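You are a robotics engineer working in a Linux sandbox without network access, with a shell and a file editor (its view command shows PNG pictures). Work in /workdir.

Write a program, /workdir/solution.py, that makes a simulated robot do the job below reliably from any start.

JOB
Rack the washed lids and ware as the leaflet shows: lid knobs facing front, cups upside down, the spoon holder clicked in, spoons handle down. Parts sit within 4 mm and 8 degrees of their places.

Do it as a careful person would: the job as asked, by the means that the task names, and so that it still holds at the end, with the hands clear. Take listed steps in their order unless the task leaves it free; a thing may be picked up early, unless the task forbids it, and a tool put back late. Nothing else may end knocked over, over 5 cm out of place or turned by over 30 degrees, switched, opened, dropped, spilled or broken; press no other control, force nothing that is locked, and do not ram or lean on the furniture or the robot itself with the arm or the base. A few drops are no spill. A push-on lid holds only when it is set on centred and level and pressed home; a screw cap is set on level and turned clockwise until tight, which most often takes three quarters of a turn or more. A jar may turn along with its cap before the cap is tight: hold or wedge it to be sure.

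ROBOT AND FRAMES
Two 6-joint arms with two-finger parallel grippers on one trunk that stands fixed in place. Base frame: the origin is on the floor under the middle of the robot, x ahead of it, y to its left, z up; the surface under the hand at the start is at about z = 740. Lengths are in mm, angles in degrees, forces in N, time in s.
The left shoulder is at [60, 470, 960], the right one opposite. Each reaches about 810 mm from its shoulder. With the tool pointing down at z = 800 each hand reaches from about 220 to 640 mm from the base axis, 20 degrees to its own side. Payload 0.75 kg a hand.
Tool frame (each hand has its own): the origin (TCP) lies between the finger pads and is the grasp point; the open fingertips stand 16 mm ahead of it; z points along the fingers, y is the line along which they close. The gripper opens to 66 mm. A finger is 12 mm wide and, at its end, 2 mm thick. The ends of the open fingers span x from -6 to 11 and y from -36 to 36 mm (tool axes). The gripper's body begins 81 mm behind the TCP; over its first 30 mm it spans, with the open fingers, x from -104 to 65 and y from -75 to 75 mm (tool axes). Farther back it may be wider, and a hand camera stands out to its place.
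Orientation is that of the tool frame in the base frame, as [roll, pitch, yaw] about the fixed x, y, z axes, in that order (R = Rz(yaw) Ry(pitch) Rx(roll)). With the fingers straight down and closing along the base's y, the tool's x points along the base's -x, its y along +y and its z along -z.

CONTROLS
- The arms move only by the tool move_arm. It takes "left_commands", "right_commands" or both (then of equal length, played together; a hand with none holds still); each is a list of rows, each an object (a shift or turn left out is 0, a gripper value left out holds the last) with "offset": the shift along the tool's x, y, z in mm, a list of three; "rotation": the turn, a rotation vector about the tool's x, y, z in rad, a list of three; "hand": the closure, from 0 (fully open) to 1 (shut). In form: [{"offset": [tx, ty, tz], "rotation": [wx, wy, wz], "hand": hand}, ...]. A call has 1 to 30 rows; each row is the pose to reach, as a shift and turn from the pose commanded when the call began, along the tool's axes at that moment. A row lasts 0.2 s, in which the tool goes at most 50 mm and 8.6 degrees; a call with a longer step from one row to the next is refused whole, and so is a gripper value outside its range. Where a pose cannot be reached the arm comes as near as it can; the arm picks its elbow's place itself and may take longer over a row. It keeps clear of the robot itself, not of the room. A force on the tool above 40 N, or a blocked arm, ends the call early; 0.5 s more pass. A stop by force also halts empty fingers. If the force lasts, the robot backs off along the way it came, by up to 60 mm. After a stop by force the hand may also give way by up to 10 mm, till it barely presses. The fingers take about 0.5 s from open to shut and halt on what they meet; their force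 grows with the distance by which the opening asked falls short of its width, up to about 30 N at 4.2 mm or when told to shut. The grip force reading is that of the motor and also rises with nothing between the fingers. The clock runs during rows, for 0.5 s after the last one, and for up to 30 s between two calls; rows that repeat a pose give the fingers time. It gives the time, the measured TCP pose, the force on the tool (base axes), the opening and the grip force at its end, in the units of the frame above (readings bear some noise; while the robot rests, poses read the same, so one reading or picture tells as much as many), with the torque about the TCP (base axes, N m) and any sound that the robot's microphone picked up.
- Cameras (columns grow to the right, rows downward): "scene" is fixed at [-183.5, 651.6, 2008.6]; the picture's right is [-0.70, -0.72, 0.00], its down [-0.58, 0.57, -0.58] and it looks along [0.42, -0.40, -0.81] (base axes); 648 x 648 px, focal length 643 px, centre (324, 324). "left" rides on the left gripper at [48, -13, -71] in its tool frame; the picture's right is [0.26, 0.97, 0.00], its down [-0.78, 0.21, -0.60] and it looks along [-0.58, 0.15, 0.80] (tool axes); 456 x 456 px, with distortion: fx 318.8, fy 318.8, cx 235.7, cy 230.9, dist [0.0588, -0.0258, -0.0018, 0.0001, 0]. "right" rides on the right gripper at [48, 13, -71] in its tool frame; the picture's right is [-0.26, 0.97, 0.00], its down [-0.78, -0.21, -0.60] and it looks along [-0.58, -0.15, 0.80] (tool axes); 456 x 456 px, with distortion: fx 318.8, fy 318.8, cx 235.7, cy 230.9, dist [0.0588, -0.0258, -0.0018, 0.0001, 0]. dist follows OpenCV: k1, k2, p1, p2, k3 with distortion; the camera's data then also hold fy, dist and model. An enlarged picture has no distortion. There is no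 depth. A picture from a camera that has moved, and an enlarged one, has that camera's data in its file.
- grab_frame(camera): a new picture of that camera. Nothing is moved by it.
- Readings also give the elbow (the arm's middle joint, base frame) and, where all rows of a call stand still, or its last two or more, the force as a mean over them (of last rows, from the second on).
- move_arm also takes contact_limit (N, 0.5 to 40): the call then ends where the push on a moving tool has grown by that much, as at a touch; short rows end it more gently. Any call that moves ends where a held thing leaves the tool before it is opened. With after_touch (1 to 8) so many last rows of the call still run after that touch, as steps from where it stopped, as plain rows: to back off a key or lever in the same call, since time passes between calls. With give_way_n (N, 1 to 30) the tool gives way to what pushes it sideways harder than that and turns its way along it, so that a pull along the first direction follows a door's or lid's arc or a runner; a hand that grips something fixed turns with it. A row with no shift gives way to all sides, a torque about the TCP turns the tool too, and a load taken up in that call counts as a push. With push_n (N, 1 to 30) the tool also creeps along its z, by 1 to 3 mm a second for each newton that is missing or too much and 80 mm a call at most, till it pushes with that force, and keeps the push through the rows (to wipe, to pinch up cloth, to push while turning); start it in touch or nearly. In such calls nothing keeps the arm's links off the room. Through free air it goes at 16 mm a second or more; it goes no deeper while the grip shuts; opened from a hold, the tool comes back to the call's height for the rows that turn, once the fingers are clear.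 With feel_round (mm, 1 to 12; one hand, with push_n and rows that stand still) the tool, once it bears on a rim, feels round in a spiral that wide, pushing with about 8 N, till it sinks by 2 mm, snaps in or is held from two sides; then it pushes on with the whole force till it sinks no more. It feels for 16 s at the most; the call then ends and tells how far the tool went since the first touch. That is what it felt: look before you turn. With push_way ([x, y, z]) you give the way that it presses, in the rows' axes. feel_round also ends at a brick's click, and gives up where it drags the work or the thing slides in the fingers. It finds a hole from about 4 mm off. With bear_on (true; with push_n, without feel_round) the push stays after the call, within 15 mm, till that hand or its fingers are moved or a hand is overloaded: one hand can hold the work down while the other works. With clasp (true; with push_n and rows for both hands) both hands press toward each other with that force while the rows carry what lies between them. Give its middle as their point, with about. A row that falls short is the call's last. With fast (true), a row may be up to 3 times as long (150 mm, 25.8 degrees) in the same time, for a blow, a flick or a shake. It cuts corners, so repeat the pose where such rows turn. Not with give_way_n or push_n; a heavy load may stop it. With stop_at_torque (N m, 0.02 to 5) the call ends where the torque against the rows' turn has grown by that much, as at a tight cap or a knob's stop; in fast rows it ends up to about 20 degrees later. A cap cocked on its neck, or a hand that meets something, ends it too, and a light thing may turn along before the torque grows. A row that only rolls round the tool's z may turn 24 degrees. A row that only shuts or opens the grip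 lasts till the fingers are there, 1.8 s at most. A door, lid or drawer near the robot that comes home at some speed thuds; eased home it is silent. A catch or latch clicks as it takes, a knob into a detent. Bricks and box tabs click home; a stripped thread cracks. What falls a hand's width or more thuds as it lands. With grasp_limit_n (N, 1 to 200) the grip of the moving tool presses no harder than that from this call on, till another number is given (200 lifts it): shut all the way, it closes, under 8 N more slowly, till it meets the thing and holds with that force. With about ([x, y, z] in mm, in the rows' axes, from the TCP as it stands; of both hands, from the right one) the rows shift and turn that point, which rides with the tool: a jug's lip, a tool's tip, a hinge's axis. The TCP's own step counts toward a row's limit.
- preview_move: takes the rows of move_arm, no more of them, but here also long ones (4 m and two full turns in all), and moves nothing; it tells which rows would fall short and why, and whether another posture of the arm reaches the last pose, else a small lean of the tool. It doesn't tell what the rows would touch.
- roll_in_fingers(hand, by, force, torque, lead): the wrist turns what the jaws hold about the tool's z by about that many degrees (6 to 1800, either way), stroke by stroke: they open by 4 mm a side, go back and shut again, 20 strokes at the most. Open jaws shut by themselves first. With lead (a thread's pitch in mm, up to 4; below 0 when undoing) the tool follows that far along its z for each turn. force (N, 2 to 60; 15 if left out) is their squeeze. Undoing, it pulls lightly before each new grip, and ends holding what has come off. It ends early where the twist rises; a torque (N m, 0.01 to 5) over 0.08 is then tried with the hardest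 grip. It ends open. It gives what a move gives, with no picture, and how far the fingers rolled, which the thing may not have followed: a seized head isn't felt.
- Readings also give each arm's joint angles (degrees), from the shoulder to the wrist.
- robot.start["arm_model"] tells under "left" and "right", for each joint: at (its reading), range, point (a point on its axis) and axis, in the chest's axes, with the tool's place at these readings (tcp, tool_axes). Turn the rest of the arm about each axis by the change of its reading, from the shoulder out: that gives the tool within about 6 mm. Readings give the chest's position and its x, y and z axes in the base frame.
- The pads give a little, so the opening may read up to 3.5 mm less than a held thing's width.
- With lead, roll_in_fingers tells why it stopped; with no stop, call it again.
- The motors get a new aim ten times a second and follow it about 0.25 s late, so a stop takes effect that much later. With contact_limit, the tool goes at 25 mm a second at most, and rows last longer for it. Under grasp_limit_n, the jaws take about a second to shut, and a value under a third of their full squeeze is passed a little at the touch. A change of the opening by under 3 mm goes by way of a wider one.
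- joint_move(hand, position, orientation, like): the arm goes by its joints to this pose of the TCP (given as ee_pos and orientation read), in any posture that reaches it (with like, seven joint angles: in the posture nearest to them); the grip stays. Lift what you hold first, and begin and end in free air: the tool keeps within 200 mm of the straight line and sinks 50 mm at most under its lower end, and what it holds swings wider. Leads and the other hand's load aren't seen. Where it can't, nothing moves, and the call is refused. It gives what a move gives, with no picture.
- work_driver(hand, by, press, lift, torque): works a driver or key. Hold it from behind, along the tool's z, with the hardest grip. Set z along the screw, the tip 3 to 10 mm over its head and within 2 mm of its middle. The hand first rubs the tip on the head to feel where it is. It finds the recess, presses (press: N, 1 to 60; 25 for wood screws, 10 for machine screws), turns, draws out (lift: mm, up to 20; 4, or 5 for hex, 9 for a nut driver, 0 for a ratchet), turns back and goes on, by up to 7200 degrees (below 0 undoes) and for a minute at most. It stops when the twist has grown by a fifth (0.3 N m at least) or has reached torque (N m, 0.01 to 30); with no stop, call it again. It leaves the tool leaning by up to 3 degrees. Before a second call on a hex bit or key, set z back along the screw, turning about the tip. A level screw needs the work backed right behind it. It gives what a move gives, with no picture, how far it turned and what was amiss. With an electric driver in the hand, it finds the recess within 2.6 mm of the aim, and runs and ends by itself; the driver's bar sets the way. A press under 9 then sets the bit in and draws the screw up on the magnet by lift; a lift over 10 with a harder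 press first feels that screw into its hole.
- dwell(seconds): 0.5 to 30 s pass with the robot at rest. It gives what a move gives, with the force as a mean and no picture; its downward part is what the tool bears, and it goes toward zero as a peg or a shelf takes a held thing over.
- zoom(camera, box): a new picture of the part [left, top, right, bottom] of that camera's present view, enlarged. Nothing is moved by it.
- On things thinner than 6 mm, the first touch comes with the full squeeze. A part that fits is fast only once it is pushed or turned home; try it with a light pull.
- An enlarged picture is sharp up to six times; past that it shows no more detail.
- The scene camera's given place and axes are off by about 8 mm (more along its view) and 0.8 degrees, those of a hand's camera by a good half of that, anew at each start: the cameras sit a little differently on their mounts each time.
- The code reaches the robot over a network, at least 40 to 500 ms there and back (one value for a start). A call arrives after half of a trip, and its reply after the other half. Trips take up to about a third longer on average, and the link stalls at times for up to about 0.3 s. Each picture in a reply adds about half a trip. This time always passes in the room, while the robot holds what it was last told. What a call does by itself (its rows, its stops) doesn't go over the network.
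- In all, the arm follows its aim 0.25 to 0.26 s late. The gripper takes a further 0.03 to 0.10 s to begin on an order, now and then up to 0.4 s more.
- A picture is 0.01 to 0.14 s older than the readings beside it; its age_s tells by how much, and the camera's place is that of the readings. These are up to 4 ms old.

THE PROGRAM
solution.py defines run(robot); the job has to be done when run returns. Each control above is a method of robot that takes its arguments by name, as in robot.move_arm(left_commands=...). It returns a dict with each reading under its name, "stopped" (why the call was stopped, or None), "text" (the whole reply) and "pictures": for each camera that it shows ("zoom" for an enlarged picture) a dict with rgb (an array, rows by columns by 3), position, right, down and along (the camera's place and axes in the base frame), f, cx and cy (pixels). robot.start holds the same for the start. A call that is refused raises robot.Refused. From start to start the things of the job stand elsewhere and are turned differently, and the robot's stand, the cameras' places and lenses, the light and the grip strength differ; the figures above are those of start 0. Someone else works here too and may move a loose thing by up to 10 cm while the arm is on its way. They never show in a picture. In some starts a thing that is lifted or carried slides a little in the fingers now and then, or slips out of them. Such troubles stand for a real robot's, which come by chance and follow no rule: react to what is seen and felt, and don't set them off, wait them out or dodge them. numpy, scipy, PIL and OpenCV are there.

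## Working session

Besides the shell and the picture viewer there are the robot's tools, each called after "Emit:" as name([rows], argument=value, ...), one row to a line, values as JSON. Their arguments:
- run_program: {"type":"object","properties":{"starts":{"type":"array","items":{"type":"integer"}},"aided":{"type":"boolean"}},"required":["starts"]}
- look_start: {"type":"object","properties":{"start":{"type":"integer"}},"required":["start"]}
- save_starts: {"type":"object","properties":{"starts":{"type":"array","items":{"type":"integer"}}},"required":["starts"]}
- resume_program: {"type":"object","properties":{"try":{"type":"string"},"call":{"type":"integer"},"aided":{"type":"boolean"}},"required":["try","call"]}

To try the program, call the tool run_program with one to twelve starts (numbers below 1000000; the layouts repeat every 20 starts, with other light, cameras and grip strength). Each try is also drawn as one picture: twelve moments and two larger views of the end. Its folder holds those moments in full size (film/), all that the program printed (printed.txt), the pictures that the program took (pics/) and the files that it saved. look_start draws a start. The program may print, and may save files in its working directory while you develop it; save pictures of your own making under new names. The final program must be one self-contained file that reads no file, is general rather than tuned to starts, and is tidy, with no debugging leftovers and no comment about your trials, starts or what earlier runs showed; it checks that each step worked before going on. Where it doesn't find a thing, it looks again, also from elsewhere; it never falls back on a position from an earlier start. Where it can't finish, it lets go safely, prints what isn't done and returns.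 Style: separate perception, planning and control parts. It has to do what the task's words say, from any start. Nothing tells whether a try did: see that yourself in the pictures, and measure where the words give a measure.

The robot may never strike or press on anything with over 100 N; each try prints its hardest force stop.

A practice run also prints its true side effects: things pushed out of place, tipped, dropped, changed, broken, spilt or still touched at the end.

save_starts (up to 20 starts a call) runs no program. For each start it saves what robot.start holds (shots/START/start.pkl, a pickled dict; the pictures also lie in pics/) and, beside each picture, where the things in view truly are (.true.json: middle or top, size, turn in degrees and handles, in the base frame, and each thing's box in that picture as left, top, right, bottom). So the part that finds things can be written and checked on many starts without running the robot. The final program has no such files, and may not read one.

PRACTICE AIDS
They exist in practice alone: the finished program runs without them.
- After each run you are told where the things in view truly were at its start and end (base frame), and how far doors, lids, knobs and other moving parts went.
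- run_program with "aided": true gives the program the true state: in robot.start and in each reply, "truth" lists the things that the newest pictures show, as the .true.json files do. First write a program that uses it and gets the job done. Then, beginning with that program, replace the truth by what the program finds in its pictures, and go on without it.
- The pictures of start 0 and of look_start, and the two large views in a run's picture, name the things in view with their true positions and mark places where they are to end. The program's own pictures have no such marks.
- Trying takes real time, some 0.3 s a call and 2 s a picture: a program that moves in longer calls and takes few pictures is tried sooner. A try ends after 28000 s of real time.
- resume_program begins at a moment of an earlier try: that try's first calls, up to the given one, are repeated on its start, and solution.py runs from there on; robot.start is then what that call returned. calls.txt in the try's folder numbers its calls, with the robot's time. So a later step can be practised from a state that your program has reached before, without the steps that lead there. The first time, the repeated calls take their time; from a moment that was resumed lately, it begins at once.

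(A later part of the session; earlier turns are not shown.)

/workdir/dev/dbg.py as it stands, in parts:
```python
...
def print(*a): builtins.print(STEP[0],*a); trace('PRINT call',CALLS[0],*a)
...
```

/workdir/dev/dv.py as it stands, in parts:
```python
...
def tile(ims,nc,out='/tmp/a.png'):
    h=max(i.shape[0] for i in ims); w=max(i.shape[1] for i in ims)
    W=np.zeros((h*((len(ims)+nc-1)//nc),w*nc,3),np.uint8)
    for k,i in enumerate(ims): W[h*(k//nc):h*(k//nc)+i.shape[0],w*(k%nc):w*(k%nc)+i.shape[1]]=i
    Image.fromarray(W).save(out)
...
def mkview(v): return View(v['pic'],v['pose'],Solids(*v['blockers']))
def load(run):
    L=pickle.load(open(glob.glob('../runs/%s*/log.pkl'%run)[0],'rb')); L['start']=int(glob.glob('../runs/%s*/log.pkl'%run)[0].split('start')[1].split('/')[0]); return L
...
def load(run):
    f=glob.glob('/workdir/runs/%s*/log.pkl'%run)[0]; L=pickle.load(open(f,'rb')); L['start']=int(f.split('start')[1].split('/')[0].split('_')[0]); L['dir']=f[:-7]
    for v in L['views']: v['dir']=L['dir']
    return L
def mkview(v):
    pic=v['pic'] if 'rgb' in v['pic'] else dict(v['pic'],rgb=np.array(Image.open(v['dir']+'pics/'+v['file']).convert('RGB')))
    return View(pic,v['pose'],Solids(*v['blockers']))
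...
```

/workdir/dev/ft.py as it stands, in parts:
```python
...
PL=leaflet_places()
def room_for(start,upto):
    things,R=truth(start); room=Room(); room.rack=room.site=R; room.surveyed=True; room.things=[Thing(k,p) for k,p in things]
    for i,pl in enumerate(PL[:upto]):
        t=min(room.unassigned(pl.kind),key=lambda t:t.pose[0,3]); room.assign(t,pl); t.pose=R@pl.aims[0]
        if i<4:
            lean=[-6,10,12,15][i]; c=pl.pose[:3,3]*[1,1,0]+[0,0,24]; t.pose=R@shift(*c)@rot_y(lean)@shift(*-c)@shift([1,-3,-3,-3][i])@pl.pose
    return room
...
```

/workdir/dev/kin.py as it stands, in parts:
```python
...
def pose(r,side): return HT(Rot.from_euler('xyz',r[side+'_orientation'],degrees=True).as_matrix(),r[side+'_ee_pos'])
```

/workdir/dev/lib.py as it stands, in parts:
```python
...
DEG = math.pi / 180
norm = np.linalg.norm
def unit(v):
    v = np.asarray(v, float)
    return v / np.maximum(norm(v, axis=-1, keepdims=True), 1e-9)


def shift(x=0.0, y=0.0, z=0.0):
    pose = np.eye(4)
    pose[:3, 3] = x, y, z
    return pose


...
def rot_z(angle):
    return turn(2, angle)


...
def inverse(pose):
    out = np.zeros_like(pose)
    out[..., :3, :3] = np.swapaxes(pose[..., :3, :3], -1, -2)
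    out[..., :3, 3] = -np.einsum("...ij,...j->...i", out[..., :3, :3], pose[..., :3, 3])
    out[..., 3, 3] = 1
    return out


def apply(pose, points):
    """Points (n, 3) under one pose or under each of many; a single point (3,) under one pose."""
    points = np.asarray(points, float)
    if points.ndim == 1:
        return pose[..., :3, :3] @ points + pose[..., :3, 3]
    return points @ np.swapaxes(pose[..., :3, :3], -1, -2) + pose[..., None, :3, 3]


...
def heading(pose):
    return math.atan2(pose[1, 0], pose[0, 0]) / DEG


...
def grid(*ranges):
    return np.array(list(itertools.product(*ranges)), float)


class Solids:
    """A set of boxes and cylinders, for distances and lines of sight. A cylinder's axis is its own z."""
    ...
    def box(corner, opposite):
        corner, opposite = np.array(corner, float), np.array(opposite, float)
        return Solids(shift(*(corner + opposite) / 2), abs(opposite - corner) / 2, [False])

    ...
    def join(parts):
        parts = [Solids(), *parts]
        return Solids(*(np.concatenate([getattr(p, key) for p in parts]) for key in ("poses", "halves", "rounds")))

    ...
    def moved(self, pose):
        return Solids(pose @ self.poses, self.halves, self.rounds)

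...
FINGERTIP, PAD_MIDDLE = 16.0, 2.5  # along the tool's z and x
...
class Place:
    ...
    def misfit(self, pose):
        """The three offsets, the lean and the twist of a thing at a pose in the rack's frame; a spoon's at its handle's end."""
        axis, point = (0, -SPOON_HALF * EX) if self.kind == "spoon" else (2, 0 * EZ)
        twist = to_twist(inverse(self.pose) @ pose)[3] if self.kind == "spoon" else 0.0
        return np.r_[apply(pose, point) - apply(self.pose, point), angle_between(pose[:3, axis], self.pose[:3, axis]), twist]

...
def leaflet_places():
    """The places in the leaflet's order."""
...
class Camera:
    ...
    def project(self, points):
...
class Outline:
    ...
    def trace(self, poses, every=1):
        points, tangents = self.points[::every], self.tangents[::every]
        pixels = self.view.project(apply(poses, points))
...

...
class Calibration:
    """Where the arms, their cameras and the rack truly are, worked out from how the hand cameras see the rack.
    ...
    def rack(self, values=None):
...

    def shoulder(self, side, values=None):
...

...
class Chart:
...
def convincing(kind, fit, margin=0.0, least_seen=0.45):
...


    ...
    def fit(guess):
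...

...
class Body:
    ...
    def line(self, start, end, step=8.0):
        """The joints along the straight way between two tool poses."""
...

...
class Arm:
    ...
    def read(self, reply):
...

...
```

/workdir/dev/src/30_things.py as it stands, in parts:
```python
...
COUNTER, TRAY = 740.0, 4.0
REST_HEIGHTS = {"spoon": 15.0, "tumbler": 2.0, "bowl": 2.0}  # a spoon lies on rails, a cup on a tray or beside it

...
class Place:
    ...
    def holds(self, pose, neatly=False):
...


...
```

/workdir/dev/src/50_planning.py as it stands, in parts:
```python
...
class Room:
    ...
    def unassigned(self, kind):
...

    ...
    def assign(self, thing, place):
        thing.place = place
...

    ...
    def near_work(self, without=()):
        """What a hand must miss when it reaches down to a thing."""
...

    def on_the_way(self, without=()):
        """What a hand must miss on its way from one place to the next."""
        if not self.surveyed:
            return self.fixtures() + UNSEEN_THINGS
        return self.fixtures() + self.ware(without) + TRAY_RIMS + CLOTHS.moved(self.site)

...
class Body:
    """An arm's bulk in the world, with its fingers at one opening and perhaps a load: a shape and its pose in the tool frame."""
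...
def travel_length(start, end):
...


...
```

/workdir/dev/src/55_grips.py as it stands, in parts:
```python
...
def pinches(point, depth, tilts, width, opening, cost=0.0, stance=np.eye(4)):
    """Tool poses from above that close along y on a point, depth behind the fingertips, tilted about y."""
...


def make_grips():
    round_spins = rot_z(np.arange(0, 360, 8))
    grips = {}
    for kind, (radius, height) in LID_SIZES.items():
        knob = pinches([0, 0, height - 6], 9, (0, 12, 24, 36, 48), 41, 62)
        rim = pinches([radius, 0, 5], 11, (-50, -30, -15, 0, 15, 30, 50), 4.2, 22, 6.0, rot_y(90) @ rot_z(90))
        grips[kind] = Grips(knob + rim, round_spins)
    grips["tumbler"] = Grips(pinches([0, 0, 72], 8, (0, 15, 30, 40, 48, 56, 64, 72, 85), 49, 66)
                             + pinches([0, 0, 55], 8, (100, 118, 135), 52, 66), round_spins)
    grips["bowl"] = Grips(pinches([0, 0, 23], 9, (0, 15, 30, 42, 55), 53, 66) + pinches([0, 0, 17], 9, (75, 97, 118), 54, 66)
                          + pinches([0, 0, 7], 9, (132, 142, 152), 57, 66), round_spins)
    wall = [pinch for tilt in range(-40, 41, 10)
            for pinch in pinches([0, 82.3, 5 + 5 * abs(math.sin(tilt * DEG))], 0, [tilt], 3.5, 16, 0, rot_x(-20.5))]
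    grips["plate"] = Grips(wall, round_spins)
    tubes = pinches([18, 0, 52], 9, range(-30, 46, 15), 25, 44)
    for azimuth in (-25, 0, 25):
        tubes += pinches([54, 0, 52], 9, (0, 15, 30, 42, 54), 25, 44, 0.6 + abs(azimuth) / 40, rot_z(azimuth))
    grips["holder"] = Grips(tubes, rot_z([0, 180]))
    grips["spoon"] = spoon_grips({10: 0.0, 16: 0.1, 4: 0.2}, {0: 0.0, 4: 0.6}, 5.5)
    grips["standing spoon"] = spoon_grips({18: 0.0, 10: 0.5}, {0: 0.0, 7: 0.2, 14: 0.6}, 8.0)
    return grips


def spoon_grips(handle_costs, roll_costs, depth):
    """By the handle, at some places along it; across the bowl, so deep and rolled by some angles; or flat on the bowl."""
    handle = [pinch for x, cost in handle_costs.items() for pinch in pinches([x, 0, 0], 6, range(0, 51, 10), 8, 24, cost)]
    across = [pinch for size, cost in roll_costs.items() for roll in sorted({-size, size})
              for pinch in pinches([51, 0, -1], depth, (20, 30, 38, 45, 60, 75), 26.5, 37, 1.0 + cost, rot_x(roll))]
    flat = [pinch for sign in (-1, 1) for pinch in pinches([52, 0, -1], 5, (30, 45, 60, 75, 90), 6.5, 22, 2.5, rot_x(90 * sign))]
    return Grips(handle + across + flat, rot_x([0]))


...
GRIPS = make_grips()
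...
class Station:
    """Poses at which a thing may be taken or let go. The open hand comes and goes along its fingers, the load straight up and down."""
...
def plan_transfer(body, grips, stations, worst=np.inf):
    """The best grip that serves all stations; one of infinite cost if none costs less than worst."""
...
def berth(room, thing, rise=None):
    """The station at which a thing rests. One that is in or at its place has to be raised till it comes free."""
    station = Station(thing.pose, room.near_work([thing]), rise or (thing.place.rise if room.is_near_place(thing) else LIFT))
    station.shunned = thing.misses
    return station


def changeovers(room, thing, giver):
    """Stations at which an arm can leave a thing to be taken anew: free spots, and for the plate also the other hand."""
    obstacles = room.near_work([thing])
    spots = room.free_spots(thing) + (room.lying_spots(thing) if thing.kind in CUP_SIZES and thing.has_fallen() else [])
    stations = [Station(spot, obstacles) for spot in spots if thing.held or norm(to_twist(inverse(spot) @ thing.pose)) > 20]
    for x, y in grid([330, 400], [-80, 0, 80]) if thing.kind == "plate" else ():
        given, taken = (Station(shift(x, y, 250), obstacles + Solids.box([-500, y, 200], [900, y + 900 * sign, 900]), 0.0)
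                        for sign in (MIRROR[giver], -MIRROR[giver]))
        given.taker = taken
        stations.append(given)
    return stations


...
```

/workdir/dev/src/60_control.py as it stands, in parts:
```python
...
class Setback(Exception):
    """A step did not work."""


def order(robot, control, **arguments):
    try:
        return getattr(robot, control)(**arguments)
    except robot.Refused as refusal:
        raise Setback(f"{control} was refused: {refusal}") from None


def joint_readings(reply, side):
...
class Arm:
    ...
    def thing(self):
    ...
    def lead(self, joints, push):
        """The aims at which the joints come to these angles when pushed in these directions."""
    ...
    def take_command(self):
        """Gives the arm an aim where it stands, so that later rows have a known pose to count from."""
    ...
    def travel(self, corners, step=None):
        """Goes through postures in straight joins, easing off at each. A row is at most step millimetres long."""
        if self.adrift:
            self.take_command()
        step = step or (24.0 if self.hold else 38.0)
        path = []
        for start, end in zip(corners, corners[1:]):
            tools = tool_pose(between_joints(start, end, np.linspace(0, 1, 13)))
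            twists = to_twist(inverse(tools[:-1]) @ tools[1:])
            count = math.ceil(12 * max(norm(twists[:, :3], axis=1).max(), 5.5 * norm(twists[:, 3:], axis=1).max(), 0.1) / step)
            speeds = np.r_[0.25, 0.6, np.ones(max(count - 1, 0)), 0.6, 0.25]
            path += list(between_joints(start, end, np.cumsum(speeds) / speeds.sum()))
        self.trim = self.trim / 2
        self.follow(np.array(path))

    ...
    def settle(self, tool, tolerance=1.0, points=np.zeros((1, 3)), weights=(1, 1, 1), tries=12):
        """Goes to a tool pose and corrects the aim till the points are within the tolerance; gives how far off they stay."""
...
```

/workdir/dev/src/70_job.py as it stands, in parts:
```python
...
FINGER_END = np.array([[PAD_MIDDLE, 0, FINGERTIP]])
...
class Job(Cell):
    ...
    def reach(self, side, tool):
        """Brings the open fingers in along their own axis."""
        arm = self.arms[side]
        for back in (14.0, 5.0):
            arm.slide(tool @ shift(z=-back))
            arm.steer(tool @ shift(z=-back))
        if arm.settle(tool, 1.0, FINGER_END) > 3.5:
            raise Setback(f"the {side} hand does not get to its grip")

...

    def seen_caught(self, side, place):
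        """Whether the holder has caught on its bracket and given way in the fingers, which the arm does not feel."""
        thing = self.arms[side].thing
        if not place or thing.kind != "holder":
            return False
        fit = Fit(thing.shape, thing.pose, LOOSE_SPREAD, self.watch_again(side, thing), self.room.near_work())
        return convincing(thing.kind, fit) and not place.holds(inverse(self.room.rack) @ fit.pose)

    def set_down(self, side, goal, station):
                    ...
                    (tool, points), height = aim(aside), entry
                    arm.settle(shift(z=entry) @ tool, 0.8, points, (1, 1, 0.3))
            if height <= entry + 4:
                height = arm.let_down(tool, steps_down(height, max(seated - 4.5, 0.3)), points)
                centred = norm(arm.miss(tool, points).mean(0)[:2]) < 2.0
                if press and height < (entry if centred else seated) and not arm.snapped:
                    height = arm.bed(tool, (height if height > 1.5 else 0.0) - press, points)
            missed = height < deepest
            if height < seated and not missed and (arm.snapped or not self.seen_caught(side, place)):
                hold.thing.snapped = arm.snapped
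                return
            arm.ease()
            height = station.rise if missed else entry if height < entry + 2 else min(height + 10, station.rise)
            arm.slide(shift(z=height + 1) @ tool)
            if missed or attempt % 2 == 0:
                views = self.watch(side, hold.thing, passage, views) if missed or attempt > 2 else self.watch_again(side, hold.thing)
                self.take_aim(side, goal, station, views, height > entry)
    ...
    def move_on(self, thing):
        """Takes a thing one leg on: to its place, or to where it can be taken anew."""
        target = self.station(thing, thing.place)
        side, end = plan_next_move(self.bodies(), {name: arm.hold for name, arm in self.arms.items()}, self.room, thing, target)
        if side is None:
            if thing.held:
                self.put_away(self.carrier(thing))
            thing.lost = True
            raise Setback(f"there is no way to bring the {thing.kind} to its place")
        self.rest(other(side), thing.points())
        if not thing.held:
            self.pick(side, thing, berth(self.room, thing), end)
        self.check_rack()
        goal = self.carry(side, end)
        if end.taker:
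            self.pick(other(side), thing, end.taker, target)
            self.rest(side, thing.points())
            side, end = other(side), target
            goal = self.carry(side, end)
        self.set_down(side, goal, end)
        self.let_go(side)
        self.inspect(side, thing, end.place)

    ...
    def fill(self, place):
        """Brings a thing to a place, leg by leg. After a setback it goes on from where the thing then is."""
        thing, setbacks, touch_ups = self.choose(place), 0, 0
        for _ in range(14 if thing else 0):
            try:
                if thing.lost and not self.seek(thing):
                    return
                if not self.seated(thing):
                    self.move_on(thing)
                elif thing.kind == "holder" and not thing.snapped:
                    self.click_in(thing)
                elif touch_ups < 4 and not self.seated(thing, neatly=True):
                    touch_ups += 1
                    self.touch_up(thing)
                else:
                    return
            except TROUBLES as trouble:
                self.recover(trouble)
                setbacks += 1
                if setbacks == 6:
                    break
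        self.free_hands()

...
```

```bash
cd /workdir/dev; cat > ry.py <<'E'
"""rectified top view of the spoon tray in the spoons' frame"""
from dv import *
out=[]
for run in ('033_start227','033_start229','032_start219'):
    L=load(run)
    F=[f for f in L['fits'] if f['kind']=='spoon' and f['support']>.85 and abs(f['pose'][2,3]-15)<3]
    P=F[0]['pose']; ps=[]
    for f in F:
        if all(norm(f['pose'][:3,3]-p[:3,3])>20 for p in ps): ps.append(f['pose'])
        if len(ps)==4: break
    M=shift(*np.mean([p[:3,3] for p in ps],0)*[1,1,0])@rot_z(heading(P))
    print(run,[apply(inverse(M),p[:3,3]).round(1) for p in ps],heading(P))
    best=[]
    for i,v in enumerate(L['views'][:120]):
        if v['name']!='right' or 'dist' not in v['pic']: continue
        e=v['pose'][:3,3]-M[:3,3]; 
        best.append((-(unit(e)[2])+norm(e)/1000-2*(unit(-e)@v['pose'][:3,2]),i))
    v=mkview(L['views'][sorted(best)[0][1]])
    g=np.mgrid[-150:150:.5,-150:150:.5]; pts=apply(M,np.c_[g[1].ravel(),-g[0].ravel(),np.full(g[0].size,13.)])
    u=v.project(pts).reshape(600,600,2).astype(np.float32)
    im=cv2.remap(v.rgb.astype(np.uint8),u[...,0],u[...,1],cv2.INTER_CUBIC)
    for k in range(-140,141,20):
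        cv2.line(im,(300+2*k,0),(300+2*k,8),(255,255,0)); cv2.putText(im,str(k),(290+2*k,20),0,.3,(255,255,0))
        cv2.line(im,(0,300-2*k),(8,300-2*k),(255,255,0)); cv2.putText(im,str(k),(10,303-2*k),0,.3,(255,255,0))
    out.append(im)
tile(out,3)
E
python3 ry.py; python3 dr.py
```

```text
033_start227 [array([ 0.1, 64.5, 16. ]), array([-0.1, 21.6, 15.8]), array([ -0.1, -21.5,  16. ]), array([  0.1, -64.5,  16. ])] -89.80748344690502
033_start229 [array([ -0. , -64.4,  15.9]), array([-0.1, 64.4, 15.7]), array([ -0.1, -21.4,  15.7]), array([ 0.2, 21.4, 15.8])] -87.86587764222877
032_start219 [array([-0.4, 21.4, 16. ]), array([  0.1, -21.3,  15.3]), array([  0. , -64.5,  16. ]), array([ 0.2, 64.5, 15.5])] -90.13344193247936
220 470 w25  spoon [ 363. -260.   16.] hd  -91 pitch   0 roll  -0 grip x  48 el 60 tip aim z 10.6 lag [-0.1 -0.5 -0. ] F [  9.   1. -10.]
220 515 w25  spoon [ 373. -313.   14.] hd  -45 pitch  -5 roll   6 grip x  49 el 65 tip aim z 5.6 lag [ 1.3 -0.9  2.3] F [ 1. -6. 27.]
220 578 w7   spoon [ 413. -264.   16.] hd -112 pitch   0 roll   0 grip x   9 el 80 tip aim z 10.3 lag [0.5 0.1 0.5] F [ 7.  5. -8.]
220 609 w7   spoon [ 425. -249.   18.] hd -144 pitch  -2 roll  -0 grip x  15 el 78 tip aim z 11.4 lag [-0.2  0.4 -0.2] F [-8. -4.  4.]
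220 871 w7   spoon [ 448. -257.   17.] hd  -89 pitch   1 roll   0 grip x   9 el 81 tip aim z 11.4 lag [0.3 0.8 0.4] F [3. 1. 5.]
220 960 w7   spoon [ 493. -262.   16.] hd  -91 pitch   0 roll   0 grip x   8 el 70 tip aim z 10.7 lag [0.1 0.5 0.2] F [-10.  -4.   5.]
222 558 G    spoon [ 389. -288.   10.] hd  -93 pitch   2 roll -26 grip x  49 el 61 tip aim z 6.2 lag [ 4.1 -3.2  5.6] F [ 1. -8. 33.]
222 580 F    spoon [ 390. -287.    9.] hd  -93 pitch   2 roll -23 grip x   7 el 54 tip aim z 5.6 lag [ 6.4 -9.1 14.9] F [-4. -1.  5.]
222 602 F    spoon [ 390. -287.   10.] hd  -93 pitch   2 roll -23 grip x  15 el 65 tip aim z 5.2 lag [ 7.2 -2.3 13.8] F [-2. -1.  6.]
222 665 G    spoon [ 492. -278.   14.] hd  -93 pitch  -2 roll  10 grip x   8 el 66 tip aim z 8.4 lag [ 4.6 -2.3  6.8] F [ 4. -3. 19.]
222 687 w8   spoon [ 493. -277.   15.] hd  -98 pitch  -1 roll   9 grip x   1 el 57 tip aim z 9.8 lag [0.3 0.1 0.6] F [-8. -3.  6.]
222 882 F    spoon [ 390. -286.    9.] hd  -93 pitch   2 roll -22 grip x   1 el 55 tip aim z 5.6 lag [  7.7 -10.2  16.3] F [-2. -2.  4.]
222 905 F    spoon [ 390. -286.   10.] hd  -93 pitch   2 roll -21 grip x  15 el 67 tip aim z 4.6 lag [ 6.8 -2.6 14.2] F [-2. -0.  4.]
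222 921 F    spoon [ 391. -286.    9.] hd  -93 pitch   2 roll -22 grip x   1 el 55 tip aim z 5.7 lag [ 8.  -9.9 16.1] F [ 2. -1.  3.]
224 568 w25  spoon [ 395. -308.   16.] hd  -90 pitch  -0 roll  -0 grip x  48 el 60 tip aim z 10.7 lag [ 0.4  0.  -0.3] F [-8. -1.  4.]
224 620 F    spoon [ 414. -337.   16.] hd  -63 pitch  -5 roll   6 grip x   4 el 82 tip aim z 9.5 lag [ 0.5 -1.   4.2] F [ 6.  2. -4.]
224 652 G    spoon [ 414. -337.   17.] hd  -64 pitch  -4 roll   2 grip x   4 el 85 tip aim z 10.5 lag [2.3 0.5 3.8] F [-2. -5. 30.]
224 682 G    spoon [ 414. -337.   16.] hd  -65 pitch  -4 roll   1 grip x  13 el 56 tip aim z 10.2 lag [ 4.6 -3.7  5.9] F [-10.  -4.  26.]
224 697 w7   spoon [ 482. -308.   16.] hd  -90 pitch  -0 roll   0 grip x   9 el 80 tip aim z 10.5 lag [-0.1  0.   0.2] F [4. 1. 4.]
224 756 w7   spoon [ 525. -308.   17.] hd  -90 pitch  -0 roll   0 grip x   9 el 80 tip aim z 10.6 lag [0.2 0.7 0.6] F [ 9.  2. -6.]
224 787 F    spoon [ 519. -323.   19.] hd  -79 pitch -10 roll   7 grip x  15 el 68 tip aim z 10.4 lag [ 2.6 -2.6  5.7] F [ 3.  1. -0.]
224 813 G    spoon [ 520. -323.   19.] hd  -79 pitch -10 roll   6 grip x  48 el 49 tip aim z 6.7 lag [ 2.3 -3.4  3.6] F [-2. -3. 21.]
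227 495 w25  spoon [ 393. -302.   17.] hd  -90 pitch   0 roll  -0 grip x  49 el 70 tip aim z 10.4 lag [0.4 0.7 0.5] F [-3. -0. -5.]
227 538 w8   spoon [ 409. -304.   16.] hd  -71 pitch   0 roll  10 grip x   2 el 68 tip aim z 10.3 lag [0.7 0.6 0.1] F [ 4. -0.  6.]
227 634 w7   spoon [ 438. -303.   16.] hd  -81 pitch   0 roll   0 grip x   8 el 70 tip aim z 10.2 lag [ 0.4 -0.6 -0.1] F [-3. -1. -7.]
227 662 w7   spoon [ 411. -308.   15.] hd  -78 pitch  -1 roll   0 grip x   8 el 69 tip aim z 8.8 lag [0.5 0.7 0.4] F [1. 1. 9.]
227 833 G    spoon [ 504. -311.   16.] hd -101 pitch   0 roll   0 grip x   8 el 70 tip aim z 10.6 lag [ 2.9 -1.3  4.8] F [ 0. -5. 22.]
227 852 w25  spoon [ 504. -311.   16.] hd -101 pitch   0 roll   0 grip x  48 el 60 tip aim z 10.1 lag [ 0.1  0.5 -0.3] F [11.  1. -7.]
229 661 w8   spoon [ 457. -273.   19.] hd  -64 pitch   0 roll   0 grip x   8 el 70 tip aim z 13.5 lag [-0.9 -0.4 -0.2] F [11.  3. -8.]
229 726 w7   spoon [ 537. -266.   12.] hd  -36 pitch  -1 roll   0 grip x   8 el 69 tip aim z 6.6 lag [-0.1  0.2 -0.6] F [-19.  -5.   6.]
229 795 G    spoon [ 422. -312.   16.] hd  -88 pitch  -0 roll   0 grip x   9 el 80 tip aim z 9.6 lag [ 4.9 -0.6  8.9] F [ 4. -4. 32.]
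229 975 w7   spoon [ 446. -297.   16.] hd  -92 pitch  -0 roll  -0 grip x   8 el 70 tip aim z 10.8 lag [-0.4 -0.6  0.3] F [10.  2. -9.]
231 409 w26  spoon [ 388. -381.   15.] hd -107 pitch  -4 roll   2 grip x  48 el 56 tip aim z 6.3 lag [ 0.2 -0.6 -0.1] F [-7.  1.  6.]
231 655 G    spoon [ 416. -323.   14.] hd  -24 pitch  -5 roll   9 grip x   9 el 72 tip aim z 7.7 lag [2.5 0.4 4.3] F [-4. -5. 29.]
231 678 w7   spoon [ 418. -323.   14.] hd  -24 pitch  -5 roll   9 grip x  13 el 54 tip aim z 8.3 lag [ 0.4 -0.9  0.6] F [-8. -6. 12.]
231 762 w8   spoon [ 450. -404.   14.] hd  -85 pitch  -5 roll   5 grip x   9 el 74 tip aim z 7.1 lag [ 0.3 -0.3 -0.6] F [-1. -1.  6.]
231 855 w8   spoon [ 602. -318.   11.] hd  -69 pitch  -1 roll   1 grip x   8 el 69 tip aim z 5.3 lag [-0.3  1.   0.4] F [12.  2.  9.]
235 342 w25  spoon [ 426. -515.   17.] hd  -96 pitch   0 roll   0 grip x  48 el 52 tip aim z 11.5 lag [ 0.3 -0.8 -0. ] F [-0.  1. -8.]
235 370 F    spoon [ 399. -540.   10.] hd  -58 pitch  -6 roll  -7 grip x   8 el 63 tip aim z 3.4 lag [ 4.4 -6.1 13. ] F [ 1. -2.  2.]
235 386 F    spoon [ 398. -540.   10.] hd  -58 pitch  -6 roll  -6 grip x  15 el 73 tip aim z 2.2 lag [ 3.1 -3.2 12.6] F [ 1. -1.  6.]
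235 402 F    spoon [ 398. -539.    9.] hd  -58 pitch  -5 roll  -6 grip x   1 el 54 tip aim z 4.0 lag [ 7.7 -8.4 13.4] F [ 1. -0.  2.]
235 418 F    spoon [ 399. -539.   10.] hd  -58 pitch  -6 roll  -6 grip x  15 el 73 tip aim z 2.3 lag [ 3.5 -2.2 12.8] F [ 0. -1.  6.]
235 434 F    spoon [ 399. -539.   10.] hd  -58 pitch  -6 roll  -7 grip x   1 el 53 tip aim z 4.8 lag [ 6.9 -7.6 14.4] F [0. 0. 3.]
235 506 w7   spoon [ 512. -523.   16.] hd  -95 pitch   0 roll   0 grip x   8 el 70 tip aim z 10.6 lag [ 0.5  0.1 -0.7] F [ 3. -0.  4.]
235 544 G    spoon [ 440. -526.   16.] hd  -63 pitch   0 roll   0 grip x   8 el 70 tip aim z 10.2 lag [ 2.2 -2.3  5. ] F [ 2. -5. 30.]
237 416 w25  spoon [ 352. -256.   16.] hd  -90 pitch   0 roll  -0 grip x  49 el 70 tip aim z 10.2 lag [-0.4  0.  -0.4] F [-7. -3.  6.]
237 444 F    spoon [ 323. -229.   11.] hd  -88 pitch  -3 roll -19 grip x  51 el 52 tip aim z 10.0 lag [ 5.  -8.4 11.3] F [ 1. -2.  5.]
237 471 G    spoon [ 323. -228.   12.] hd  -88 pitch  -3 roll -17 grip x   8 el 61 tip aim z 6.1 lag [3.1 0.1 3.7] F [-2. -8. 32.]
237 487 F    spoon [ 324. -226.   12.] hd  -88 pitch  -3 roll -16 grip x  51 el 64 tip aim z 9.9 lag [ 3.2 -5.  10.4] F [-0. -3.  6.]
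237 519 G    spoon [ 324. -227.   11.] hd  -88 pitch  -2 roll -17 grip x   0 el 45 tip aim z 7.1 lag [2.4 2.1 5.2] F [-8.  1. 29.]
237 547 G    spoon [ 324. -227.   12.] hd  -88 pitch  -3 roll -18 grip x  15 el 68 tip aim z 5.6 lag [ 3.3 -0.8  3.3] F [-0. -8. 32.]
237 563 w7   spoon [ 396. -253.   16.] hd  -90 pitch   0 roll   0 grip x   9 el 80 tip aim z 10.6 lag [0.6 0.3 0. ] F [-8. -5.  5.]
237 684 w8   spoon [ 480. -290.   18.] hd  -64 pitch  -9 roll   2 grip x   8 el 61 tip aim z 11.3 lag [-0.  -0.1  0.1] F [-6. -3.  8.]
```

View /tmp/a.png

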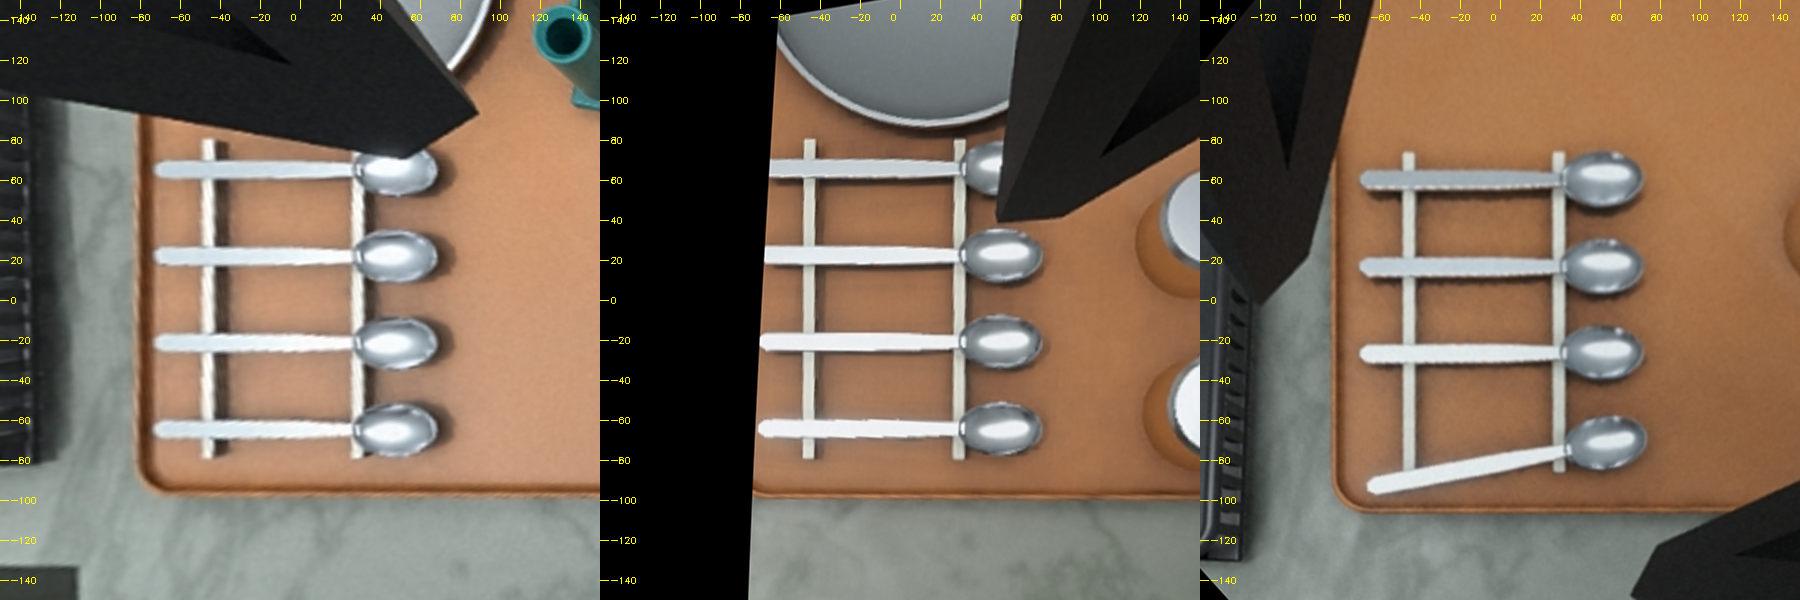

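```bash
cd /workdir/dev; cat > hs.py <<'E'
from dv import *
pl=leaflet_places()[4]
for d in sorted(glob.glob('/workdir/runs/03[23]_start*')):
    L=load(d.split('/')[-1]); F=[f for f in L['fits'] if f['kind']=='holder']
    txt=open(d+'/trace.txt').read()
    for i,f in enumerate(F):
        if f['by']=='set_down':
            nx=[g for g in F[i+1:] if g['by']=='measure' and g['call']<f['call']+25]
            a=inverse(L['rack'])@f['pose']
            s='%s c%d sup %.2f'%(d[-3:],f['call'],f['support'])+' held '+str(pl.misfit(a)[:4].round(1))+' tilt xy '+str((a[:2,2]/DEG).round(1))
            if nx:
                g=max(nx,key=lambda g:g['score']); b=inverse(L['rack'])@g['pose']; s+=' after '+str(pl.misfit(b)[:4].round(1))+str((b[:2,2]/DEG).round(1))
            print(s)
E
python3 hs.py; grep -n "def finger_balls" -A14 src/20_robot.py; grep -n "def above" -A8 src/50_planning.py; grep -n "def travel_length" -A4 src/*.py; cat ft.py | head -40
```

```text
202 c323 sup 0.91 held [1.1 0.1 2.8 2.4] tilt xy [-0.3 -2.4]
202 c389 sup 0.88 held [ 0.6 -0.4  4.8  0.9] tilt xy [-0.1 -0.9]
203 c309 sup 0.92 held [0.5 0.1 6.9 0.5] tilt xy [-0.3  0.3]
207 c303 sup 0.95 held [0.3 0.2 5.4 0.8] tilt xy [-0.1 -0.8]
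209 c315 sup 0.97 held [0.7 0.6 4.8 1.8] tilt xy [-0.8 -1.6]
212 c328 sup 0.95 held [1.2 2.4 8.6 4.2] tilt xy [-1.4 -4. ]
212 c344 sup 0.96 held [0.7 0.1 7.1 1.1] tilt xy [-0.4 -1. ]
212 c412 sup 0.94 held [-1.6 -0.5  5.4  4.5] tilt xy [ 2.3 -3.8]
213 c321 sup 0.88 held [-0.5  3.8  5.1  3.8] tilt xy [-0.2 -3.8]
213 c338 sup 0.91 held [-0.2 -0.2  5.2  0.9] tilt xy [-0.2 -0.9]
214 c326 sup 0.93 held [1.1 0.2 5.6 0.5] tilt xy [ 0.2 -0.5]
215 c321 sup 0.93 held [ 0.8 -2.9  4.8  3.6] tilt xy [0.1 3.6]
215 c332 sup 0.93 held [1.  0.6 4.5 1.4] tilt xy [-0.1 -1.4]
216 c284 sup 0.86 held [0.5 0.1 5.8 0.6] tilt xy [ 0.1 -0.6]
217 c323 sup 0.93 held [ 1.3 -0.3  6.7  3.1] tilt xy [-1.2 -2.8]
217 c392 sup 0.92 held [ 0.6 -0.2  6.   0.7] tilt xy [-0.2 -0.6]
218 c321 sup 0.87 held [0.2 3.6 4.8 3.7] tilt xy [-0.2 -3.7]
219 c297 sup 0.91 held [0.4 0.6 3.9 2.3] tilt xy [-0.3 -2.3]
220 c373 sup 0.93 held [1.1 1.1 6.9 2.9] tilt xy [-0.9 -2.8] after [1.1 0.6 7.  7.6][-7.1 -2.6]
220 c423 sup 0.94 held [1.4 1.1 3.5 2.9] tilt xy [-0.1 -2.9] after [1.3 0.8 3.8 2.9][-0.7 -2.8]
222 c328 sup 0.93 held [1.5 0.6 3.  2.7] tilt xy [ 0.1 -2.7] after [0.7 0.2 4.3 7.6][-7.3 -1.9]
222 c443 sup 0.97 held [ 0.  -0.2  3.9  1.9] tilt xy [ 0.9 -1.7] after [-0.  -0.3  3.5  1.9][-1.1 -1.6]
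224 c391 sup 0.92 held [1.4 1.4 5.9 3.6] tilt xy [-0.6 -3.6] after [1.3 1.3 6.2 9.3][-8.7 -3.3]
224 c480 sup 0.96 held [1.7 1.6 7.4 2. ] tilt xy [-0.5 -1.9] after [1.6 1.1 7.8 4.6][-4.2 -1.9]
224 c528 sup 0.89 held [2.3 1.3 5.6 1.3] tilt xy [-0.8 -1. ] after [1.9 1.2 5.6 1.3][-0.7 -1.1]
227 c341 sup 0.92 held [-0.2  0.4  7.2  0.1] tilt xy [0.1 0.1] after [-0.2  0.5  6.8 10.7][10.6  0. ]
227 c402 sup 0.93 held [0.5 0.4 5.1 2.5] tilt xy [-0.1 -2.5] after [0.3 0.  5.1 6.1][-5.5 -2.5]
227 c453 sup 0.92 held [ 0.5 -0.1  4.7  1.2] tilt xy [-0.5 -1.1] after [0.2 0.3 4.7 1.5][-0.7 -1.3]
229 c336 sup 0.97 held [4.2 3.3 5.3 4.3] tilt xy [-0.8 -4.3] after [ 3.3  3.   6.7 11.3][-10.7  -3.2]
229 c404 sup 0.97 held [3.8 3.1 3.4 2.8] tilt xy [-0.8 -2.7] after [2.9 2.9 4.6 7.6][-7.3 -2. ]
229 c483 sup 0.97 held [0.6 0.6 4.3 1.7] tilt xy [-0.2 -1.7] after [ 0.4 -0.2  4.5  1.5][ 0.1 -1.5]
231 c343 sup 0.94 held [-0.3  0.4  6.   0.4] tilt xy [ 0.1 -0.3] after [-0.4 -0.2  6.   0.5][ 0.3 -0.4]
235 c297 sup 0.92 held [-0.1  0.5  4.8  1.5] tilt xy [-0.5  1.4] after [-0.3  1.   5.4  1.4][-0.3  1.4]
237 c373 sup 0.95 held [ 0.7 -0.1  5.4  1.3] tilt xy [-0.6 -1.1] after [ 0.4 -0.   5.1  1.4][-0.7 -1.2]
93:def finger_balls(opening):
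94-    parts = []
95-    for tip, middle, root in finger_struts(opening):
96-        parts += [ball_chain(tip, middle, 2.0, 5.5, 7)[:-1], ball_chain(middle, root, 5.5, 10.0, 6)]
97-    side = opening / 2 + 15
98-    return np.vstack(parts + [np.c_[grid([-10, 16], [-side, side], [-68]), np.full(4, 13)]])
99-
100-
101-def hand_balls(side):
102-    """The gripper without its fingers: rail, motor, bracket and camera."""
103-    return np.vstack([np.c_[grid([-10, 14], np.linspace(-60, 60, 7), [-92]), np.full(14, 19)],
104-                      np.c_[grid([-21, 25], [-69, 69], [-83, -101]), np.full(8, 9)],
105-                      ball_chain([0, 0, -120], [0, 0, -200], 35, 36, 4), [[-48, 0, -120, 20]],
106-                      np.c_[grid([-91, -72], [-9, 9], [-110, -126]), np.full(8, 18)],
107-                      ball_chain([32, 13 * MIRROR[side], -85], [55, 13 * MIRROR[side], -81], 10, 14, 2)])
268:def above(tool, ground):
269-    """A tool pose, raised as far as is needed to keep the fingertips out of the ground."""
270-    corners = apply(tool, grid([-2.5, 7.5], [0], [FINGERTIP]))
271-    return shift(z=max(ground - corners[:, 2].min(), 0)) @ tool
272-
273-
274-def lowest_points(points):
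275-    """Of the points of a thing that is let down, those that go in first."""
276-    return points[points[:, 2] < points[:, 2].min() + 12]
src/50_planning.py:195:def travel_length(start, end):
src/50_planning.py-196-    return norm((end - start) * JOINT_LEVERS, axis=-1)
src/50_planning.py-197-
src/50_planning.py-198-
src/50_planning.py-199-def strain(joints):
"""feasibility of spoon transfers per layout"""
from dv import *
import lib
PL=leaflet_places()
def room_for(start,upto):
    things,R=truth(start); room=Room(); room.rack=room.site=R; room.surveyed=True; room.things=[Thing(k,p) for k,p in things]
    for i,pl in enumerate(PL[:upto]):
        t=min(room.unassigned(pl.kind),key=lambda t:t.pose[0,3]); room.assign(t,pl); t.pose=R@pl.aims[0]
        if i<4:
            lean=[-6,10,12,15][i]; c=pl.pose[:3,3]*[1,1,0]+[0,0,24]; t.pose=R@shift(*c)@rot_y(lean)@shift(*-c)@shift([1,-3,-3,-3][i])@pl.pose
    return room
def across(rolls,tilts=(20, 30, 38, 45, 60, 75)): return Grips([p for roll in rolls for p in pinches([51,0,-1],5.5,tilts,26.5,37,1.0,rot_x(roll))],rot_x([0]))
if __name__=='__main__':
  for start in map(int,sys.argv[1:]):
    cal=Calibration(); line='%2d '%start
    for k in (5,6):
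        room=room_for(start,k); pl=PL[k]; t=min(room.unassigned('spoon'),key=lambda t:t.pose[0,3]); body=Body('right',cal.shoulder('right'),66)
        st=Station(t.pose,room.near_work([t])); line+=' | tube%d'%(k-4)
        tw=np.array([pl.misfit(a)[4] for a in pl.aims])
        for name,g in (('h',Grips([p for x in (4,10,16) for p in pinches([x,0,0],6,range(0,51,10),8,24)],rot_x([0]))),('r0',across([0])),('r4',across([-4,4])),('r8',across([-8,8]))):
            res='--'
            for i in np.argsort(pl.costs)[:14]:
                tr=plan_transfer(body,g,[st,Station(room.rack@pl.aims[i],room.near_work([t]),pl.rise,0,pl)])
                if tr.tools is not None: res='%+3.0f%s(%.1f)'%(tw[i],'a' if i>=12 else ' ',tr.cost); break
            line+=' %s:%-9s'%(name,res)
    print(line,flush=True)
```

```bash
cd /workdir/dev; cp -r src src_old10b; python3 - <<'E'
def sub(f,a,b):
    s=open('src/'+f).read(); assert s.count(a)==1,(f,a,s.count(a)); open('src/'+f,'w').write(s.replace(a,b))
sub('60_control.py',"""        if self.adrift:
            self.take_command()""","""        if self.adrift or travel_length(self.aim, self.lead(self.joints, self.push)) > 14:
            self.take_command()""")
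sub('60_control.py','''    """A step did not work."""
''','''    """A step did not work."""

    gravity = 1


class DeadEnd(Setback):
    """A step cannot be planned, which a further try seldom changes."""

    gravity = 3
''')
sub('70_job.py','raise Setback(f"there is no way to bring','raise DeadEnd(f"there is no way to bring')
sub('70_job.py',"""                setbacks += 1
                if setbacks == 6:""","""                setbacks += 3 if isinstance(trouble, DeadEnd) else 1
                if setbacks >= 6:""")
sub('60_control.py','''

    gravity = 1
''','\n')
sub('60_control.py','''

    gravity = 3
''','\n')
sub('70_job.py',"        if arm.settle(tool, 1.0, FINGER_END) > 3.5:","        if arm.settle(tool, 3.5, FINGER_END, tries=4) > 3.5 or arm.settle(tool, 1.0, FINGER_END) > 3.5:")
sub('70_job.py','''    def seen_caught(self, side, place):''','''    def seen_caught(self, side, place, strictly):''')
sub('70_job.py',"""        return convincing(thing.kind, fit) and not place.holds(inverse(self.room.rack) @ fit.pose)""",
"""        pose = inverse(self.room.rack) @ fit.pose
        return convincing(thing.kind, fit) and (not place.holds(pose) or strictly and place.misfit(pose)[3] > 2.4)""")
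sub('70_job.py',"not self.seen_caught(side, place))","not self.seen_caught(side, place, attempt < 3))")
sub('30_things.py',"""REST_HEIGHTS =""","""SPOON_ROW = (-64.5, -21.5, 21.5, 64.5)
SPOON_REST = Solids.join([Solids.box([x - 3, -80, 0], [x + 3, 80, 13]) for x in (-45.5, 29.5)]  # two rails, and the tray's rim round them
                         + [Solids.box([-84, -99, 0], [-80, 270, 14]), Solids.box([-84, -99, 0], [245, -95, 14])])
REST_HEIGHTS =""")
sub('50_planning.py','''    def on_the_way(self, without=()):''','''    def round_about(self, thing):
        """What a hand must miss when it takes a thing up or leaves it for a while. The spoons' first row shows where their rails are."""
        if thing.kind != "spoon":
            return self.near_work([thing])
        firsts = np.array([t.first_pose for t in self.things if t.kind == "spoon"])
        rows = [shift(*first[:2, 3]) @ rot_z(heading(first)) @ shift(0, -y) for first in firsts for y in SPOON_ROW]
        gaps = [norm(apply(row, grid([0], SPOON_ROW, [0]))[:, None, :2] - firsts[:, :2, 3], axis=2).min(1) for row in rows]
        return self.near_work([thing]) + SPOON_REST.moved(rows[np.sqrt(gaps).sum(1).argmin()])

    def on_the_way(self, without=()):''')
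sub('55_grips.py',"station = Station(thing.pose, room.near_work([thing]), rise or","station = Station(thing.pose, room.round_about(thing), rise or")
sub('55_grips.py',"""    obstacles = room.near_work([thing])
    spots =""","""    obstacles = room.round_about(thing)
    spots =""")
sub('55_grips.py',"spoon_grips({10: 0.0, 16: 0.1, 4: 0.2}, {0: 0.0, 4: 0.6}, 5.5)","spoon_grips({10: 0.0, 16: 0.1, 4: 0.2, 23: 1.5, -10: 3.0, -25: 3.5}, {0: 0.0, 4: 0.6}, 5.5)")
sub('55_grips.py',"{0: 0.0, 7: 0.2, 14: 0.6}, 8.0)","{0: 0.0, 7: 0.2}, 8.0)")
sub('55_grips.py',"""    handle = [pinch for x, cost in handle_costs.items() for pinch in pinches([x, 0, 0], 6, range(0, 51, 10), 8, 24, cost)]
""","""    handle = [pinch for x, cost in handle_costs.items() for opening, extra in ((24, 0.0), (14, 2.5))
              for pinch in pinches([x, 0, 0], 6, range(0, 51, 10), 8, opening, cost + extra)]
""")
E
./build.sh; sed -n '/class Setback/,/^def order/p' src/60_control.py
cat > ft3.py <<'E'
"""normal spoon picks with and without rails; recorded dropped spoons"""
from ft import *
def desc(t,tr):
    if tr.tools is None: return '--'
    g=apply(inverse(t.pose)@tr.tools[0],[PAD_MIDDLE,0,FINGERTIP]); return 'x%.0f el%.0f o%.0f (%.1f)'%(g[0],-math.asin(tr.tools[0][2,2])/DEG,tr.opening,tr.cost)
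cal=Calibration(); body=Body('right',cal.shoulder('right'),66)
for start in map(int,sys.argv[1:]):
    line='%2d'%start
    for k in (5,6,8):
        room=room_for(start,k); pl=PL[k]
        for t in room.things:
            if t.kind=='spoon' and not t.place: t.pose=t.first_pose=shift(z=1.7)@t.pose
        t=min(room.unassigned('spoon'),key=lambda t:t.pose[0,3]); room.assign(t,pl)
        end=Station(room.rack@pl.aims,room.near_work([t]),pl.rise,pl.costs,pl)
        a=desc(t,plan_transfer(body,GRIPS['spoon'],[Station(t.pose,room.near_work([t])),end])); b=desc(t,plan_transfer(body,GRIPS['spoon'],[berth(room,t),end]))
        line+=' | '+a+(' => '+b if a.split('(')[0]!=b.split('(')[0] else '')
    print(line,flush=True)
E
(time python3 ft3.py 0 1 2 3 4 5 6 7 8 9) 2>&1 | grep -v '^$\|user\|sys' & (python3 ft3.py 10 11 12 13 14 15 16 17 18 19 > /tmp/o2; cat /tmp/o2); wait
```

```text
class Setback(Exception):
    """A step did not work."""


class DeadEnd(Setback):
    """A step cannot be planned, which a further try seldom changes."""


def order(robot, control, **arguments):
 0 | x13 el60 o24 (1.1) => x7 el60 o24 (1.7) | x8 el70 o24 (0.1) => x9 el80 o24 (0.3) | x8 el70 o24 (0.1) => x2 el70 o24 (0.4)
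 1 | x13 el60 o24 (0.8) => x7 el60 o24 (1.5) | x8 el70 o24 (0.1) => x9 el80 o24 (0.3) | x8 el70 o24 (0.1)
 2 | x49 el70 o37 (3.1) | x8 el70 o24 (0.7) | x8 el70 o24 (0.1)
 3 | x13 el60 o24 (0.8) => x7 el60 o24 (1.5) | x8 el70 o24 (0.1) => x9 el80 o24 (0.3) | x8 el70 o24 (0.1)
 4 | x13 el60 o24 (0.8) => x7 el60 o24 (1.5) | x8 el70 o24 (0.1) => x9 el80 o24 (0.3) | x8 el70 o24 (0.1)
 5 | x13 el60 o24 (0.8) => x7 el60 o24 (1.5) | x8 el70 o24 (0.1) => x9 el80 o24 (0.3) | x8 el70 o24 (0.1)
 6 | x13 el60 o24 (0.8) => x7 el60 o24 (1.5) | x8 el70 o24 (0.1) => x9 el80 o24 (0.3) | x8 el70 o24 (0.1)
 7 | x13 el60 o24 (1.9) => x1 el60 o24 (2.4) | x8 el70 o24 (0.3) | x8 el70 o24 (0.1)
 8 | x13 el60 o24 (0.9) => x7 el60 o24 (1.6) | x8 el70 o24 (0.1) => x9 el80 o24 (0.3) | x8 el70 o24 (0.1)
 9 | x49 el70 o37 (3.5) | x14 el70 o24 (1.0) => x8 el70 o24 (1.2) | x8 el70 o24 (0.1)
real	0m10.106s
10 | x13 el60 o24 (1.0) => x7 el60 o24 (1.6) | x8 el70 o24 (0.1) => x9 el80 o24 (0.3) | x8 el70 o24 (0.1)
11 | x13 el60 o24 (0.8) => x7 el60 o24 (1.5) | x8 el70 o24 (0.1) => x9 el80 o24 (0.3) | x8 el70 o24 (0.1)
12 | x13 el60 o24 (0.8) => x7 el60 o24 (1.5) | x8 el70 o24 (0.1) => x9 el80 o24 (0.3) | x8 el70 o24 (0.1)
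13 | x13 el60 o24 (0.8) => x7 el60 o24 (1.6) | x8 el70 o24 (0.1) => x9 el80 o24 (0.3) | x8 el70 o24 (0.1)
14 | x13 el60 o24 (0.8) => x7 el60 o24 (1.5) | x8 el70 o24 (0.1) => x9 el80 o24 (0.3) | x8 el70 o24 (0.1)
15 | x13 el60 o24 (0.9) => x49 el70 o37 (1.8) | x8 el70 o24 (0.1) | x8 el70 o24 (1.1)
16 | x13 el60 o24 (0.8) => x7 el60 o24 (1.5) | x8 el70 o24 (0.1) => x9 el80 o24 (0.3) | x8 el70 o24 (0.1)
17 | x13 el60 o24 (1.2) => x1 el60 o24 (1.9) | x8 el70 o24 (0.2) | x8 el70 o24 (0.1)
18 | x13 el60 o24 (0.8) => x7 el60 o24 (1.5) | x8 el70 o24 (0.1) | x7 el60 o24 (0.4) => x1 el60 o24 (0.7)
19 | x13 el60 o24 (0.8) => x7 el60 o24 (1.6) | x8 el70 o24 (0.1) => x9 el80 o24 (0.3) | x8 el70 o24 (0.1)
```

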